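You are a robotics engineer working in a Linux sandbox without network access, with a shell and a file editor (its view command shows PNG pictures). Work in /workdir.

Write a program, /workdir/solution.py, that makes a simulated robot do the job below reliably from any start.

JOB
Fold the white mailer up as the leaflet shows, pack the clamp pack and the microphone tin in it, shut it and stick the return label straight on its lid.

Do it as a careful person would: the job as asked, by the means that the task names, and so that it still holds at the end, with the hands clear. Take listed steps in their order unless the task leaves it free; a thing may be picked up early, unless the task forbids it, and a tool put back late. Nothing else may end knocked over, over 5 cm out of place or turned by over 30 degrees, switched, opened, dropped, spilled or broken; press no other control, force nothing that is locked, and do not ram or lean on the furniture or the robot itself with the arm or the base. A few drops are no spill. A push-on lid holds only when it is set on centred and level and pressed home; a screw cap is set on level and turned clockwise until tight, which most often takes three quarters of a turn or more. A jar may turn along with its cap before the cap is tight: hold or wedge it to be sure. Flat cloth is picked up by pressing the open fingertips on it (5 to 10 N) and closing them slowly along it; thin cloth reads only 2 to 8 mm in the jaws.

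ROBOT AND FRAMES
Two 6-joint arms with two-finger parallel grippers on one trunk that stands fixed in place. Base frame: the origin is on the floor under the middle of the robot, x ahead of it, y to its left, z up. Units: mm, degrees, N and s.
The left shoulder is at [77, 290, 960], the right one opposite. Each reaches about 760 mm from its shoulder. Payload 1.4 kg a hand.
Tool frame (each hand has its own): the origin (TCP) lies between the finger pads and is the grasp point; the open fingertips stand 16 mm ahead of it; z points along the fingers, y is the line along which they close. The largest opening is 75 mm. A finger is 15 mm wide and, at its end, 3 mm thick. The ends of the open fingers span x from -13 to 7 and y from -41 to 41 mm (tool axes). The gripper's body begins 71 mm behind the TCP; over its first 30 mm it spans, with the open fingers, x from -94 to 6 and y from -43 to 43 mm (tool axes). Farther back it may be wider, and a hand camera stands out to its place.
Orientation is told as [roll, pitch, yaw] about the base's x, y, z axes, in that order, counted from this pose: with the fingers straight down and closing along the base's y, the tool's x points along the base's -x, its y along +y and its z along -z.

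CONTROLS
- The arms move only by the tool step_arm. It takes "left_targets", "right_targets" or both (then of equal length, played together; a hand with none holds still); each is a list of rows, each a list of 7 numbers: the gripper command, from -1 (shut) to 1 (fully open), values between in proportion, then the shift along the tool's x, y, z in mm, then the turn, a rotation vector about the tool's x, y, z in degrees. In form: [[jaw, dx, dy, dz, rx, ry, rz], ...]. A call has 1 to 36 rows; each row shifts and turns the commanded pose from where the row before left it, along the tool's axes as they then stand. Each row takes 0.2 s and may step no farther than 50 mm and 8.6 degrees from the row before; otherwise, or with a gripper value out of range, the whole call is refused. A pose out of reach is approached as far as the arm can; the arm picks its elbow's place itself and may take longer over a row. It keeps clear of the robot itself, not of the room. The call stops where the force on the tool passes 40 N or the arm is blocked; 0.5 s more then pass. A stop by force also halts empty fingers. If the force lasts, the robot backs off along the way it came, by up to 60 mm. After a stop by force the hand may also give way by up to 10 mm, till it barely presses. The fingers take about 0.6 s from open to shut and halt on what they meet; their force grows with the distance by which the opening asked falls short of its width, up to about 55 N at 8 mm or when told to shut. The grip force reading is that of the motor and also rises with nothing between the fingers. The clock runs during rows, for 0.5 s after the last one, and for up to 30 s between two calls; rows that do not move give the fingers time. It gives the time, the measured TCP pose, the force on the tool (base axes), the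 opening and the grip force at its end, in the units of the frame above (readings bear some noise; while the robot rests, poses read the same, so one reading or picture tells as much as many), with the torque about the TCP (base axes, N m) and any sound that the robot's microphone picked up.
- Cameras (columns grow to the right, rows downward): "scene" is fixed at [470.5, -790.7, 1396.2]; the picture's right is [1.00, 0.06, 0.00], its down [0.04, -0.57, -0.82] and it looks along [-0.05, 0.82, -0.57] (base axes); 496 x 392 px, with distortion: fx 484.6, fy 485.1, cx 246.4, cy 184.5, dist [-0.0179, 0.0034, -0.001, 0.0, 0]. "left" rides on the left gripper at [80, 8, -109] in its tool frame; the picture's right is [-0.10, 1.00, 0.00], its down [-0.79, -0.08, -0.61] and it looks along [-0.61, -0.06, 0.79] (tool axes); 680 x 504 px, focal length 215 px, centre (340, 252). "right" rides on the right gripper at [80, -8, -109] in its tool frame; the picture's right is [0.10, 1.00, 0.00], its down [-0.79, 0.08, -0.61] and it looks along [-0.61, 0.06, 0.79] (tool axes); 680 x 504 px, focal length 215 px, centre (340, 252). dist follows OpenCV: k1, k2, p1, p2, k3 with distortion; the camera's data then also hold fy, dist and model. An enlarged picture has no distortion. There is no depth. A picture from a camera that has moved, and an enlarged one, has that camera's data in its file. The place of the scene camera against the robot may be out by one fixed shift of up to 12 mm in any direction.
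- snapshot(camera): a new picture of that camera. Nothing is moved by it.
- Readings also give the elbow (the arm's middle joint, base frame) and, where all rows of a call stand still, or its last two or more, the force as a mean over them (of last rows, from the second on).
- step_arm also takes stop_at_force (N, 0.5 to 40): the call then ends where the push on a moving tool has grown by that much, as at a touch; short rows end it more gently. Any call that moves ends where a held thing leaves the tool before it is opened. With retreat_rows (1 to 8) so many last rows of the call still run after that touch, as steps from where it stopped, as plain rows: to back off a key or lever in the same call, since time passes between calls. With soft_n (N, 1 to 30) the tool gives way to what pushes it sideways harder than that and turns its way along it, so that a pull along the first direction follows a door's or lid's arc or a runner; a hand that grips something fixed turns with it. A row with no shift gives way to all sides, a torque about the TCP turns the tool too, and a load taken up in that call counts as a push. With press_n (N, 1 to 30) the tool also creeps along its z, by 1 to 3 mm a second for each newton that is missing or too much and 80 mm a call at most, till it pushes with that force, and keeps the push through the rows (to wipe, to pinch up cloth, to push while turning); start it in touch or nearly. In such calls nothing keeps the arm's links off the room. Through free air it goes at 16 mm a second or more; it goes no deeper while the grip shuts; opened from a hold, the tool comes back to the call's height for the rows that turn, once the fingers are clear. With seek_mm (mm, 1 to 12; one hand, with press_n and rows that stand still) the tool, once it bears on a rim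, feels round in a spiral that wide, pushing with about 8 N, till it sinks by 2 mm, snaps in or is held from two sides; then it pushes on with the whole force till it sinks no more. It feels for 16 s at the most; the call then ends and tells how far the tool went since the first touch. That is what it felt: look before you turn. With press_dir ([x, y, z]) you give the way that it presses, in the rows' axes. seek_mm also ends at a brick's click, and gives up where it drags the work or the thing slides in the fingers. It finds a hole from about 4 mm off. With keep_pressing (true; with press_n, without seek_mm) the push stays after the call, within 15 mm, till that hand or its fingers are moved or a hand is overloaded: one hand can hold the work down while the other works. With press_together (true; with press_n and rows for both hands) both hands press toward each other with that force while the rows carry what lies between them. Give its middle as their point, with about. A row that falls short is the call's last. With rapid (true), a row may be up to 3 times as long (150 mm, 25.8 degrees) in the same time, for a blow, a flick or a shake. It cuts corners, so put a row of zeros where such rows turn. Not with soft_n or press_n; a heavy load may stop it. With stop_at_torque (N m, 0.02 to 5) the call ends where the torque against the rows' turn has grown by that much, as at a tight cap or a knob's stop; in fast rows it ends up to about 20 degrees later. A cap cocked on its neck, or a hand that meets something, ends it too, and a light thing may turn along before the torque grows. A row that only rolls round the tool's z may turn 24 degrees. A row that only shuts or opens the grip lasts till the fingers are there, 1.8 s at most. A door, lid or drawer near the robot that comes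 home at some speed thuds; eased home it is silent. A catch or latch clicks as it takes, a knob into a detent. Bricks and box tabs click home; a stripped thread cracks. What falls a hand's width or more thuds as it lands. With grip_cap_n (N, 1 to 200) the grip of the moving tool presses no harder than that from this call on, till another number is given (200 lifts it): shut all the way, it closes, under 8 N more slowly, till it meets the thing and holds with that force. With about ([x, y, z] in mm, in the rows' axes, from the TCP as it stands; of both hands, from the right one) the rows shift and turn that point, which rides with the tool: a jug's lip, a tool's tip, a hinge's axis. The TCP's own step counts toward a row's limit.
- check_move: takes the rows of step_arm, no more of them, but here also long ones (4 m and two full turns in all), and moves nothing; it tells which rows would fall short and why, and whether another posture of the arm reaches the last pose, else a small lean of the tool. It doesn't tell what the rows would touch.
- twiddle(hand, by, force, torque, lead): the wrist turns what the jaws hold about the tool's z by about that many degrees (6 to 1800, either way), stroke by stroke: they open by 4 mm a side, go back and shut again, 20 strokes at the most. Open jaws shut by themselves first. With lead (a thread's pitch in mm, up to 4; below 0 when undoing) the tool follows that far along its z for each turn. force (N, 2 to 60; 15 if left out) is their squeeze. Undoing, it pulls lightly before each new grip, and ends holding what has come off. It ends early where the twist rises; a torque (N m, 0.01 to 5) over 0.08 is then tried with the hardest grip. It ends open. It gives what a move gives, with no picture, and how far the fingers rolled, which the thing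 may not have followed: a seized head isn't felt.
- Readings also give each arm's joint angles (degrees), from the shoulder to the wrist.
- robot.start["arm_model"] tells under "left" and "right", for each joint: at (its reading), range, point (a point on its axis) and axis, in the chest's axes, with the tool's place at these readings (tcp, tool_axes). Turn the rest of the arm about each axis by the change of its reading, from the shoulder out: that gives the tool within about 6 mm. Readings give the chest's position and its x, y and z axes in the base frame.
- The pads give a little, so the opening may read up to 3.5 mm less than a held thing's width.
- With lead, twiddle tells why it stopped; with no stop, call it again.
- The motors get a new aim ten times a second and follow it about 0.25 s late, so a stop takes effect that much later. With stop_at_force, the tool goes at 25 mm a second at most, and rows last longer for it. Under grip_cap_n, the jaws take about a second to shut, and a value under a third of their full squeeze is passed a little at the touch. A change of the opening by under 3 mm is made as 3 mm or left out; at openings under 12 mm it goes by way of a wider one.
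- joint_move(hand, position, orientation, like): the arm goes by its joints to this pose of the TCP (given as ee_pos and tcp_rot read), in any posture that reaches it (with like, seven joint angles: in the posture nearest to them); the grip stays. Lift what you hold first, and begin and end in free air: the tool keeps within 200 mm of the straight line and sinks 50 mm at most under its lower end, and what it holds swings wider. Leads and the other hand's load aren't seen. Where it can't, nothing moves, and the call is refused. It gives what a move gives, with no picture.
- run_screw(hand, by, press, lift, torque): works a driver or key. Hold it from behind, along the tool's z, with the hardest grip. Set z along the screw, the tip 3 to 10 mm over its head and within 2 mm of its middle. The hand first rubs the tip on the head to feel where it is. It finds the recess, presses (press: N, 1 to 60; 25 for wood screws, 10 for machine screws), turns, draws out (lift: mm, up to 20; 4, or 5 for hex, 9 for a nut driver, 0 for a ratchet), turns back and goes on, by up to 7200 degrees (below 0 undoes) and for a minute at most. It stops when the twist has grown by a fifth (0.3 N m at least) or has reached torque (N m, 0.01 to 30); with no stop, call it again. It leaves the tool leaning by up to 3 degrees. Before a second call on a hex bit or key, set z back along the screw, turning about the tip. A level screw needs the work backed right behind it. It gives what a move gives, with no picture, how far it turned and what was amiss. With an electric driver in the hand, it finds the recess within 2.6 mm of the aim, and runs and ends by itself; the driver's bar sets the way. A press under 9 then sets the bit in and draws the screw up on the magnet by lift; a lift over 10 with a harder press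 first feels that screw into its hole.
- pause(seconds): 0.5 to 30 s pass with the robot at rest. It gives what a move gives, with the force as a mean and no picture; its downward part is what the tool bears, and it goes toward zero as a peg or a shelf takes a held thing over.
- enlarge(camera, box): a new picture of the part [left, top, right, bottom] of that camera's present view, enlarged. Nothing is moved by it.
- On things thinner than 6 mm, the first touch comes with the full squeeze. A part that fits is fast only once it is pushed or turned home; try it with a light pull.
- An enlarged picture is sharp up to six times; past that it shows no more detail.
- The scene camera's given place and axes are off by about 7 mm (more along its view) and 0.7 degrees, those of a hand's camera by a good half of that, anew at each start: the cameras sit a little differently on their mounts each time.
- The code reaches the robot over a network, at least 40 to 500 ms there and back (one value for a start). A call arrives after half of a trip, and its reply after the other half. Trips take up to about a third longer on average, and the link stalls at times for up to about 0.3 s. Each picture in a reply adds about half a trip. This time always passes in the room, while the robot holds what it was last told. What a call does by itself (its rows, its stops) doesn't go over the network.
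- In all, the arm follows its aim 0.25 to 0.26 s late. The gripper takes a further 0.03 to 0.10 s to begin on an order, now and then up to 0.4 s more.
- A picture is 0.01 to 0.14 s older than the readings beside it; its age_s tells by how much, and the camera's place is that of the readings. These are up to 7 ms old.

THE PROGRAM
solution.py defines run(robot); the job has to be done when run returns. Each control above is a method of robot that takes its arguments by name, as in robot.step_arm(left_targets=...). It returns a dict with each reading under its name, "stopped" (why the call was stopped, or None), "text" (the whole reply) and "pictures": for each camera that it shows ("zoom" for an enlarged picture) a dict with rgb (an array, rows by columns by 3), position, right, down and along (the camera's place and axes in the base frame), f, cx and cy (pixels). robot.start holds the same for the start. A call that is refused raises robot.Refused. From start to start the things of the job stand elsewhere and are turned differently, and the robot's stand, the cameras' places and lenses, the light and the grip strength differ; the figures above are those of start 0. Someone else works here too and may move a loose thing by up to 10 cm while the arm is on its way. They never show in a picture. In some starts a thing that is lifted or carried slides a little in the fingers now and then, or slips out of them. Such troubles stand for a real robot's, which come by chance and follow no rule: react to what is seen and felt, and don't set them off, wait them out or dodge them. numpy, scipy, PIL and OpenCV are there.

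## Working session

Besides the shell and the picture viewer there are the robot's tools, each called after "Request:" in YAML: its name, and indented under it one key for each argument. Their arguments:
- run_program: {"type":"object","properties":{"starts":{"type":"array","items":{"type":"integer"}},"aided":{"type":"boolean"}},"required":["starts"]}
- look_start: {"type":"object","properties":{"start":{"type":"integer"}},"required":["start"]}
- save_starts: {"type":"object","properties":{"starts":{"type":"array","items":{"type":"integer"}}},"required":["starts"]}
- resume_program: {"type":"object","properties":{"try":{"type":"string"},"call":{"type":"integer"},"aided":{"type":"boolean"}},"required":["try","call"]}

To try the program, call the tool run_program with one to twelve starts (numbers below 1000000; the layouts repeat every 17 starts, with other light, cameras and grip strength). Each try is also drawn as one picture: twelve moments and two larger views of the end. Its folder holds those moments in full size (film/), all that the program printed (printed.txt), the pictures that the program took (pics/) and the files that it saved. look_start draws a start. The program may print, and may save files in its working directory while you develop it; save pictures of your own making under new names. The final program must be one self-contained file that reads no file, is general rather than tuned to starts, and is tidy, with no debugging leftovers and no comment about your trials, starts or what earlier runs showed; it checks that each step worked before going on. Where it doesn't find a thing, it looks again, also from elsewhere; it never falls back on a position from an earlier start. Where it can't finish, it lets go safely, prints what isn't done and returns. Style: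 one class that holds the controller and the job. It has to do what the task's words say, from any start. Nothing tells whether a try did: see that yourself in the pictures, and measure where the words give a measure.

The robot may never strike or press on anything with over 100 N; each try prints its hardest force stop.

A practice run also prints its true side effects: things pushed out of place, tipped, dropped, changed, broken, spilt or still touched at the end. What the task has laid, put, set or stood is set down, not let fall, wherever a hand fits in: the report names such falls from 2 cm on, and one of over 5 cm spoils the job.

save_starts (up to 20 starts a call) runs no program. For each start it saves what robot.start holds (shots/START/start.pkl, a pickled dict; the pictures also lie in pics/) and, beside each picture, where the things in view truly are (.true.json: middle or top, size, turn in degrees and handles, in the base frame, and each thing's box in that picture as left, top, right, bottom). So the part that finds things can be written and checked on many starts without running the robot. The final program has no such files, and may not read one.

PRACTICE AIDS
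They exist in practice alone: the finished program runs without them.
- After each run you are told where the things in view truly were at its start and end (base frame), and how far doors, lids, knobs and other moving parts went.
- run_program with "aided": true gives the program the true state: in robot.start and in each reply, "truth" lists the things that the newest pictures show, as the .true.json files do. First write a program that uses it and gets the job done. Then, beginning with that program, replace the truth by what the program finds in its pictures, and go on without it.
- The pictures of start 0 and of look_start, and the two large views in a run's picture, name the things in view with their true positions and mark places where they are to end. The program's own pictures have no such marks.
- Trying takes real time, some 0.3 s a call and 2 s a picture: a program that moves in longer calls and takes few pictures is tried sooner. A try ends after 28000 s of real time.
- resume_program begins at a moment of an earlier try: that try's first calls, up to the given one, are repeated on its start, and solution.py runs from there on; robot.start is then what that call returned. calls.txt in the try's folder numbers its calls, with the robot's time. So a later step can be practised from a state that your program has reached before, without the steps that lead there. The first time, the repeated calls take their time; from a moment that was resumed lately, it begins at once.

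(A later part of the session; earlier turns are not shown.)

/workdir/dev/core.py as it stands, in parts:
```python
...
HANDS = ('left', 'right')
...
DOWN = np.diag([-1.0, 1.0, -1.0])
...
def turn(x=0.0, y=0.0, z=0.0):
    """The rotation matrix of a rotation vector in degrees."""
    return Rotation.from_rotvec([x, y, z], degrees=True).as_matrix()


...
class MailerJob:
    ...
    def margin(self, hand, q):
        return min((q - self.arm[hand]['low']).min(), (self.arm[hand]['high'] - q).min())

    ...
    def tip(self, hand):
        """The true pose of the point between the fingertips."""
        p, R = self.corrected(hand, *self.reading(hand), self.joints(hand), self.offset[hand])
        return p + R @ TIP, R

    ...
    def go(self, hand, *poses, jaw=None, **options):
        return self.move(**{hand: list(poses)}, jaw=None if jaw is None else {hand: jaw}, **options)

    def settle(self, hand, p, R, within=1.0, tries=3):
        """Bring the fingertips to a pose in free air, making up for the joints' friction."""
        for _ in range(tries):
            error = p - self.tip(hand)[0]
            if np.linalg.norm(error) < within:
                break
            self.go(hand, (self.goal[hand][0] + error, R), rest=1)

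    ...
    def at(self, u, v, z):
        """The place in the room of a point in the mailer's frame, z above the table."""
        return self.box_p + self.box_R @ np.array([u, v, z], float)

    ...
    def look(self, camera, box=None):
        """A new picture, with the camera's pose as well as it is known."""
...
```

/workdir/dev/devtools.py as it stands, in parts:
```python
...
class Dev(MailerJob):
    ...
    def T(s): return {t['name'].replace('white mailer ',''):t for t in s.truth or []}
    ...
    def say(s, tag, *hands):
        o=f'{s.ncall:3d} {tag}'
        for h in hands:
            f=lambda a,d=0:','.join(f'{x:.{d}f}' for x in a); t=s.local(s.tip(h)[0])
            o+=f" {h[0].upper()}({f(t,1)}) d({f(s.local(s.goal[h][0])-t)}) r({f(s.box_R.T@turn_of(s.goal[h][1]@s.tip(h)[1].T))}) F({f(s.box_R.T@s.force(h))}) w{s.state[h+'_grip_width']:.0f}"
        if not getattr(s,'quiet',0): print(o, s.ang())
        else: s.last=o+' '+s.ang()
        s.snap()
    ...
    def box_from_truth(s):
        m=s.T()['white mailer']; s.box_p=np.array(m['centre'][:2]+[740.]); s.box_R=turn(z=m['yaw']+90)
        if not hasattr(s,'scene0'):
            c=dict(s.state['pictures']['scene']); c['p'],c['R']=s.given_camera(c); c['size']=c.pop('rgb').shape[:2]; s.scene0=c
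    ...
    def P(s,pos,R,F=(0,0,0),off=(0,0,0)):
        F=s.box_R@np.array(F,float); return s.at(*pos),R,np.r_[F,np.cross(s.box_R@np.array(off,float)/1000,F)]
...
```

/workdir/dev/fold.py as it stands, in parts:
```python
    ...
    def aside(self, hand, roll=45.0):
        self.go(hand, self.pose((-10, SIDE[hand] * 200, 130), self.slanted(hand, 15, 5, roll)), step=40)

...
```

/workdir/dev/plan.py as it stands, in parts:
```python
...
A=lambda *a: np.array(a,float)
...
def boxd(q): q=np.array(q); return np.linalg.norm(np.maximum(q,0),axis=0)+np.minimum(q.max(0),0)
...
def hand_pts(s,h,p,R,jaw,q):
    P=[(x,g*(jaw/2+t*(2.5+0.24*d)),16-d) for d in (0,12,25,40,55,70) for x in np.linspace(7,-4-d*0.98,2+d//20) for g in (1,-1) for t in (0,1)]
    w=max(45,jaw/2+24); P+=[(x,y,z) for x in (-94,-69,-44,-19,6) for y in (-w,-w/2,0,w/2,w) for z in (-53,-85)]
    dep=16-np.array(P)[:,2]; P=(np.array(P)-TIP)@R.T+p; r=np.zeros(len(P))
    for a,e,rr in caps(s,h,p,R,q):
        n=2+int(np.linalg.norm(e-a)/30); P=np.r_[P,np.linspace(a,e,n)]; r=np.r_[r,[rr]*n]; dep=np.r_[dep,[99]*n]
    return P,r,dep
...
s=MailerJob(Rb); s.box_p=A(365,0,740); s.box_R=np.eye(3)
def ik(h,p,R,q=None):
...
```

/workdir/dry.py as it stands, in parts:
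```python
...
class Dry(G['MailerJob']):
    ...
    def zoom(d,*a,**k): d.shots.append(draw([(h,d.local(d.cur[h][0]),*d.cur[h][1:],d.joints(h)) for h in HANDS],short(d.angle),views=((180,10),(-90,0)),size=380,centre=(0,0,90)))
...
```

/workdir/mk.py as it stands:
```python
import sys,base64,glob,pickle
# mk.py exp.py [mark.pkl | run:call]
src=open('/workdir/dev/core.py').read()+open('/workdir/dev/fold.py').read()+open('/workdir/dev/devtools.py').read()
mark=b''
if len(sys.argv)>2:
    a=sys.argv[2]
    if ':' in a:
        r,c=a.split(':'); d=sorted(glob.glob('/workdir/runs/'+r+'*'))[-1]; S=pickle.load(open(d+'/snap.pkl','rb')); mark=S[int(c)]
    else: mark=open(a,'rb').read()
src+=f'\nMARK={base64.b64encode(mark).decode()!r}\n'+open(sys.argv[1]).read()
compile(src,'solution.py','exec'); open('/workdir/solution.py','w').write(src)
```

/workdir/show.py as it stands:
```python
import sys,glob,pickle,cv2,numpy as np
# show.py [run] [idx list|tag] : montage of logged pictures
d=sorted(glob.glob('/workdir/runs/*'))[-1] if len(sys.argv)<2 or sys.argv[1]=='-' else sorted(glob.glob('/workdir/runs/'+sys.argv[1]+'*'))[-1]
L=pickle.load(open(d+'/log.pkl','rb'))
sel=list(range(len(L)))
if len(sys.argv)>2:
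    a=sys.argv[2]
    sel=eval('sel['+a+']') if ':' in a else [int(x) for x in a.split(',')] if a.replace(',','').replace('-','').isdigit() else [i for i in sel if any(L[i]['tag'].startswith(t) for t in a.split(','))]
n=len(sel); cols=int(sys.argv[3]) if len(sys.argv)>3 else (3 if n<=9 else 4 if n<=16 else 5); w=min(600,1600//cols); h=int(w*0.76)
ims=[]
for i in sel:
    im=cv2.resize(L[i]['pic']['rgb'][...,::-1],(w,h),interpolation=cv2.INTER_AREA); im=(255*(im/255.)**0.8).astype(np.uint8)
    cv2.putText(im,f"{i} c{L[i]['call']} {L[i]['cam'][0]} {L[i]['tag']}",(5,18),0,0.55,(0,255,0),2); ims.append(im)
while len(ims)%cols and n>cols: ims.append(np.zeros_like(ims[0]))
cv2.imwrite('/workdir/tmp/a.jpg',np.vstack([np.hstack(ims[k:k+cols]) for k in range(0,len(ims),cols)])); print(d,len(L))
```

View /workdir/tmp/a.jpg

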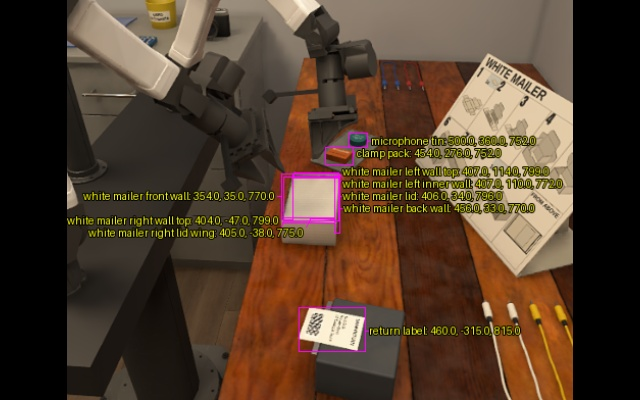

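```bash
cd /workdir && cat > tmp/p11.py <<'E'
exec(open('dev/plan.py').read())
LB=[(460,-315,-101),(298,-301,-88),(311,-373,-111),(330,-317,-68),(330,-316,-122),(355,-299,-92),(360,-398,-75),(570,-364,-103),(565,-445,-76),(463,-249,-74)]
s.box_p=A(0,0,740)
for x,y,yaw in LB:
    M=turn(z=yaw+90); p=A(x,y,75)+M@A(-28,0,0); out=f'{x},{y},{yaw+90}:'
    for roll in (90,-90):
      out+=' |'
      for lean in (50,40,30,20,10):
        R=M@turn(y=-lean)@turn(z=roll)@DOWN; w=[]
        for back in (0,35):
            pl=p-back*R[:,2]; q,miss=ik('right',s.at(*pl),R); P,r,dep=hand_pts(s,'right',s.at(*pl),R,40,q)
            w.append((s.margin('right',q) if miss<1 else -miss,(boxd([P[:,0]-165,np.abs(P[:,2]-875)-15,np.abs(P[:,1])-420])-r)[:-16].min()))
        w=np.min(w,0); out+=f' {lean}:{w[0]:.0f}/{w[1]:.0f}'
    print(out)
E
python3 tmp/p11.py
cat > dev/e41.py <<'E'
def experiment(s):
    L,R=HANDS; s.quiet=0
    s.aside(L,80); s.box_from_truth(); s.zoom(A(460,-315,800),90,'a')
    t=s.T()['return label']; g=s.gauge if hasattr(s,'gauge') else (-1.,A(-1.4,1.9,0)); c=turn(z=g[0])@np.array(t['centre'])+g[1]; M=turn(z=t['yaw']+90+g[0])
    Rr=M@turn(y=-45)@turn(z=90)@DOWN; p=c+M@A(-27,0,0); z=Rr[:,2]
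    s.go(R,(p-60*z+A(0,30,50),Rr),(p-40*z,Rr),jaw=44,rest=1); s.settle(R,p-40*z,Rr,within=2); s.look(R)
    s.go(R,(s.goal[R][0]+40*z,Rr),step=10,rest=1); s.zoom(p,90,'b'); s.look(R)
    s.go(R,jaw=0,rest=2); s.say('pinch',R); s.zoom(p,90,'c')
    for k in (10,30,60):
        s.go(R,(p+A(0,0,k)+M@A(-0.4*k,0,0),Rr),step=6,rest=2,through=True); s.say('up',R); s.zoom(p+A(10,0,k/2),90,'d'); print(s.T().get('return label'))
    s.go(R,(p+A(0,0,90)+M@A(-30,0,0),Rr),rest=3); s.zoom(p+A(0,0,70),90,'d'); s.look(R); print(s.T().get('return label'),s.tip(R)[0])
E
python3 mk.py dev/e41.py 076:260
```

```text
460,-315,-11: | 50:17/87 40:28/130 30:39/162 20:46/183 10:45/206 | 50:11/71 40:22/115 30:25/146 20:25/166 10:25/189
298,-301,2: | 50:-108/-21 40:-43/0 30:4/11 20:13/25 10:23/43 | 50:-98/-25 40:-29/-6 30:6/14 20:15/28 10:24/46
311,-373,-21: | 50:-67/-13 40:1/4 30:10/27 20:19/46 10:29/63 | 50:-113/-16 40:-25/-5 30:7/1 20:17/15 10:27/34
330,-317,22: | 50:-76/-8 40:-21/0 30:-6/19 20:3/32 10:6/49 | 50:11/-14 40:16/3 30:22/25 20:29/47 10:37/68
330,-316,-32: | 50:13/-4 40:18/16 30:24/36 20:30/56 10:38/75 | 50:-56/-8 40:-39/0 30:-21/14 20:-7/26 10:2/42
355,-299,-2: | 50:-44/14 40:5/40 30:15/59 20:25/82 10:35/101 | 50:-62/12 40:4/37 30:14/56 20:24/79 10:34/98
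360,-398,15: | 50:-56/13 40:-45/26 30:-34/45 20:-23/69 10:-12/85 | 50:24/2 40:29/31 30:35/55 20:42/77 10:46/99
570,-364,-13: | 50:38/165 40:40/206 30:40/236 20:40/265 10:34/293 | 50:27/147 40:27/194 30:27/225 20:27/254 10:27/281
565,-445,14: | 50:0/155 40:-6/197 30:-7/226 20:-6/253 10:-2/279 | 50:52/188 40:60/215 30:57/241 20:41/267 10:22/291
463,-249,16: | 50:12/73 40:23/117 30:25/144 20:25/164 10:25/186 | 50:19/93 40:29/120 30:40/146 20:46/173 10:45/196
```

Request:
resume_program:
  try: "076_start0"
  call: 260
  aided: true

```text
start 0: the program ran to its end; ended at 518 s after 21 calls; force stops 0; side effects: ml label is still touched; picture: runs/077_start0/film.png
truly, at the start (base frame, mm): white mailer middle [432.0, -7.0, 741.0], turned -121.0 degrees; clamp pack middle [454.0, 276.0, 752.0], turned -25.0 degrees; white mailer inside top [435.0, -9.0, 743.0], turned -121.0 degrees; microphone tin middle [500.0, 360.0, 752.0], turned -29.0 degrees; return label middle [460.0, -315.0, 815.0], turned -101.0 degrees; white mailer left front ear middle [417.0, 122.0, 741.0], turned to -0.0 degrees (shut 90.0, open 0.0); white mailer front wall middle [364.0, 35.0, 741.0], turned to 0.0 degrees (shut 90.0, open 0.0); white mailer right front ear middle [312.0, -54.0, 741.0], turned to -0.0 degrees (shut 90.0, open 0.0); white mailer right wall top middle [358.0, -130.0, 741.0], turned to -0.0 degrees (shut 90.0, open 0.0); white mailer right inner wall middle [342.0, -156.0, 741.0], turned to -0.0 degrees (shut 90.0, open 0.0); white mailer left outer wall middle [490.0, 89.0, 741.0], turned to -0.0 degrees (shut 90.0, open 0.0); white mailer right outer wall middle [374.0, -103.0, 741.0], turned to -0.0 degrees (shut 90.0, open 0.0);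 white mailer left wall top middle [506.0, 117.0, 741.0], turned to -0.0 degrees (shut 90.0, open 0.0); white mailer left inner wall middle [522.0, 143.0, 741.0], turned to -0.0 degrees (shut 90.0, open 0.0); white mailer right back ear middle [446.0, -135.0, 741.0], turned to 0.0 degrees (shut 90.0, open 0.0); loan tray middle [477.0, 318.0, 744.0], turned -29.0 degrees
truly, at the end (base frame, mm): white mailer middle [406.0, 34.0, 741.0], turned -91.0 degrees; clamp pack middle [454.0, 276.0, 752.0], turned -25.0 degrees; microphone tin middle [500.0, 360.0, 752.0], turned -29.0 degrees; return label middle [417.0, -315.0, 870.0], turned -102.0 degrees; white mailer left wall top middle [407.0, 114.0, 799.0], turned to 81.0 degrees (shut 90.0, open 0.0); white mailer left outer wall middle [407.0, 117.0, 770.0], turned to 89.6 degrees (shut 90.0, open 0.0); white mailer left inner wall middle [407.0, 110.0, 772.0], turned to 98.2 degrees (shut 90.0, open 0.0); white mailer left lid wing middle [408.0, 105.0, 776.0], turned to 90.9 degrees (shut 90.0, open 0.0); label feeder middle [500.0, -323.0, 777.0], turned -101.0 degrees; loan tray middle [477.0, 318.0, 744.0], turned -29.0 degrees; white mailer lid middle [406.0, 34.0, 796.0], turned to 91.4 degrees (shut 90.0, open 0.0); white mailer tuck flap middle [357.0, 35.0, 769.0], turned to 88.1 degrees (shut 90.0, open 0.0); white mailer front wall middle [354.0, 35.0, 770.0], turned to 89.2 degrees (shut 90.0, open 0.0); white mailer back wall middle [456.0, 33.0, 770.0], turned to 91.3 degrees (shut 90.0, open 0.0); white mailer right wall top middle [404.0, -47.0, 799.0], turned to 89.1 degrees (shut 90.0, open 0.0); white mailer right outer wall middle [404.0, -50.0, 770.0], turned to 89.5 degrees (shut 90.0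, open 0.0)
truly, parts that move: white mailer left front ear turns from 90 (shut) to 0 (open) degrees: -0 at the start, -0 to 89.5 on the way, 89.4 at the end; white mailer front wall turns from 90 (shut) to 0 (open) degrees: 0 at the start, 0 to 89.4 on the way, 89.2 at the end; white mailer right front ear turns from 90 (shut) to 0 (open) degrees: -0 at the start, -0 to -0 on the way, -0 at the end; white mailer right wall top turns from 90 (shut) to 0 (open) degrees: -0 at the start, -0 to 89.1 on the way, 89.1 at the end; white mailer right inner wall turns from 90 (shut) to 0 (open) degrees: -0 at the start, -0 to 90.2 on the way, 90.2 at the end; white mailer left outer wall turns from 90 (shut) to 0 (open) degrees: -0 at the start, -0 to 89.6 on the way, 89.6 at the end; white mailer right outer wall turns from 90 (shut) to 0 (open) degrees: -0 at the start, -0 to 89.5 on the way, 89.5 at the end; white mailer left wall top turns from 90 (shut) to 0 (open) degrees: -0 at the start, -0 to 81 on the way, 81 at the end
271 pinch R(31.6,-348.7,85.1) d(-4,3,1) r(-1,2,-0) F(-6,1,4) w0 F=89 B=91 lid=91 flap=88 Lo=90 Ro=90 Lt=81 Rt=89 Li=98 Lw=91 |box -1,-5,1 y-1 t0
273 up R(31.6,-348.5,85.1) d(-9,0,-0) r(-1,2,-0) F(-2,2,3) w0 F=89 B=91 lid=91 flap=88 Lo=90 Ro=90 Lt=81 Rt=89 Li=98 Lw=91 |box -1,-5,1 y-1 t0
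{'name': 'return label', 'centre': [467.0, -316.0, 825.0], 'size': [60.0, 85.0, 0.0], 'yaw': -101.0, 'tilt': 0, 'foot_top_z': [815.0, 835.0]}
275 up R(17.3,-350.5,95.5) d(-2,4,9) r(-1,0,-0) F(3,1,-1) w0 F=89 B=91 lid=91 flap=88 Lo=90 Ro=90 Lt=81 Rt=89 Li=98 Lw=91 |box -1,-5,1 y-1 t0
{'name': 'return label', 'centre': [452.0, -319.0, 830.0], 'size': [60.0, 85.0, 0.0], 'yaw': -102.0, 'tilt': 17, 'foot_top_z': [815.0, 845.0]}
277 up R(2.4,-348.0,123.7) d(1,4,11) r(-2,-0,-0) F(1,-0,-2) w0 F=89 B=91 lid=91 flap=88 Lo=90 Ro=90 Lt=81 Rt=89 Li=98 Lw=91 |box -1,-5,1 y-1 t0
{'name': 'return label', 'centre': [430.0, -316.0, 845.0], 'size': [60.0, 85.0, 0.0], 'yaw': -102.0, 'tilt': 43, 'foot_top_z': [816.0, 874.0]}
{'name': 'return label', 'centre': [417.0, -315.0, 870.0], 'size': [60.0, 85.0, 0.0], 'yaw': -102.0, 'tilt': 51, 'foot_top_z': [837.0, 903.0]} [ 393.8 -314.4  892.8]
```

```bash
cd /workdir && python3 show.py - 0:10 4
```

```text
/workdir/runs/077_start0 10
```

View /workdir/tmp/a.jpg

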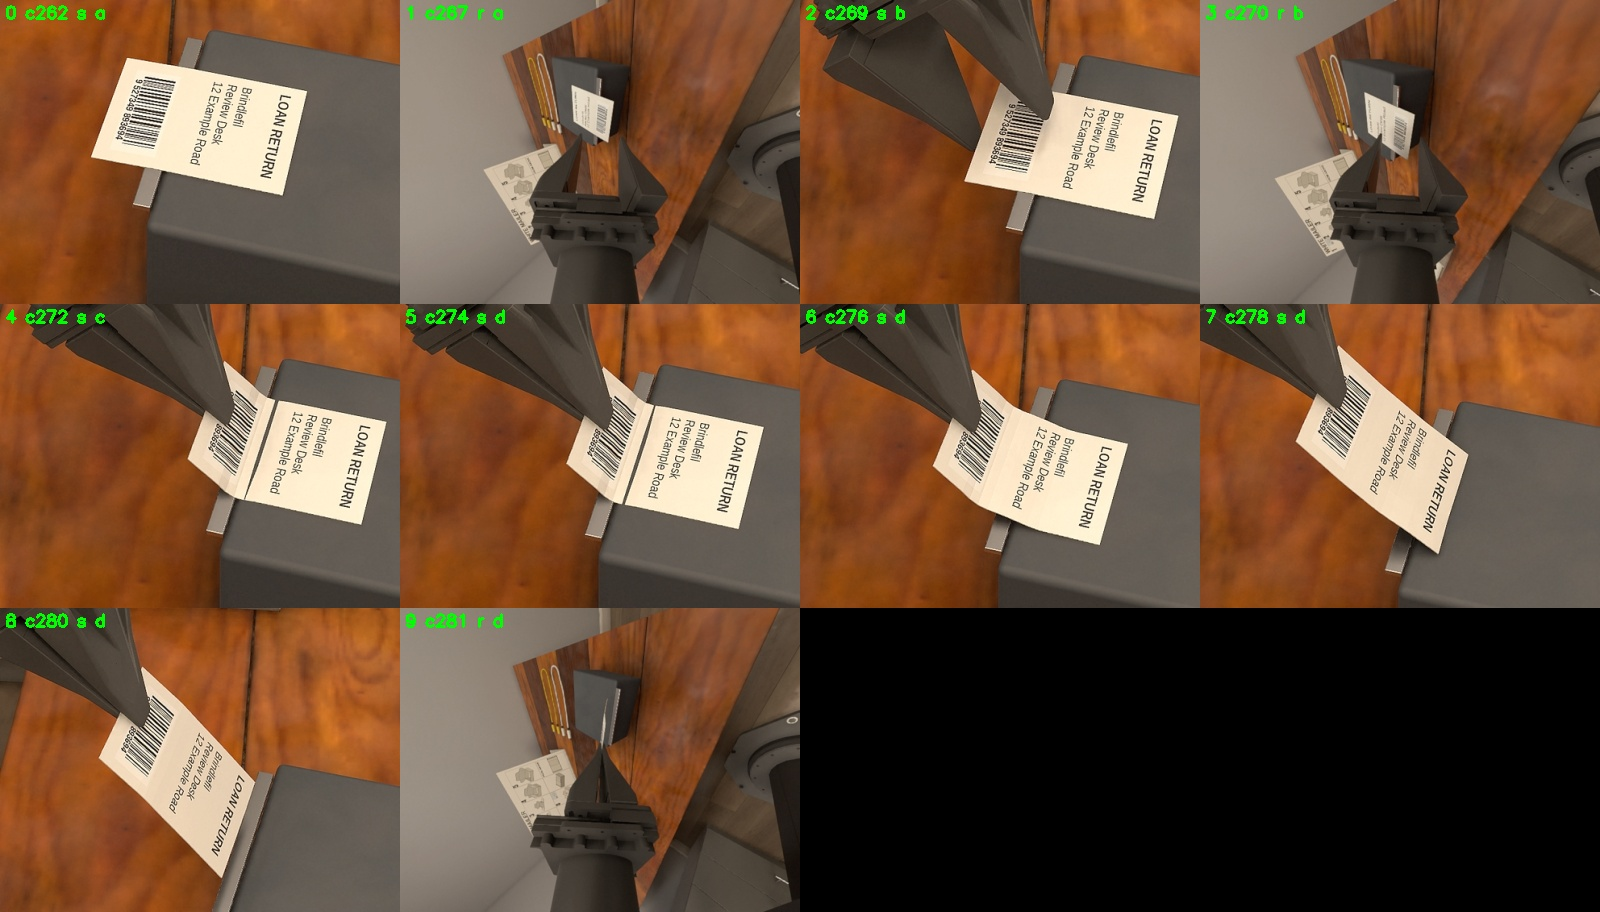

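```bash
cd /workdir; ls; ls dev tmp | head -150; wc -l dev/core.py dev/fold.py dev/devtools.py
```

```text
dev
dry.py
hist.py
jd.py
mk.py
out.sh
pics
runs
shots
show.py
solution.py
start0
tmp
tr.py
dev:
base.py
common.py
core.py
devtools.py
e1.py
e10.py
e11.py
e12.py
e13.py
e14.py
e15.py
e16.py
e17.py
e18.py
e19.py
e2.py
e20.py
e21.py
e22.py
e23.py
e24.py
e25.py
e26.py
e27.py
e28.py
e29.py
e3.py
e30.py
e31.py
e32.py
e33.py
e34.py
e35.py
e36.py
e37.py
e38.py
e39.py
e4.py
e40.py
e41.py
e5.py
e6.py
e7.py
e8.py
e9.py
flat.py
fold.py
fold_076.py
fold_firm.py
fold_q.py
fold_q5.py
fold_w.py
kin.py
plan.py

tmp:
D.pkl
a.jpg
a.png
b.png
blank.png
cal.py
cal0.pkl
cal11.pkl
d.py
hold0.pkl
lay.py
load.py
m0.jpg
m1.jpg
m2.jpg
p1.py
p10.py
p11.py
p2.py
p3.py
p4.py
p5.py
p6.py
p7.py
p8.py
p9.py
t.py
tgt.py
  413 dev/core.py
  402 dev/fold.py
   97 dev/devtools.py
  912 total
```

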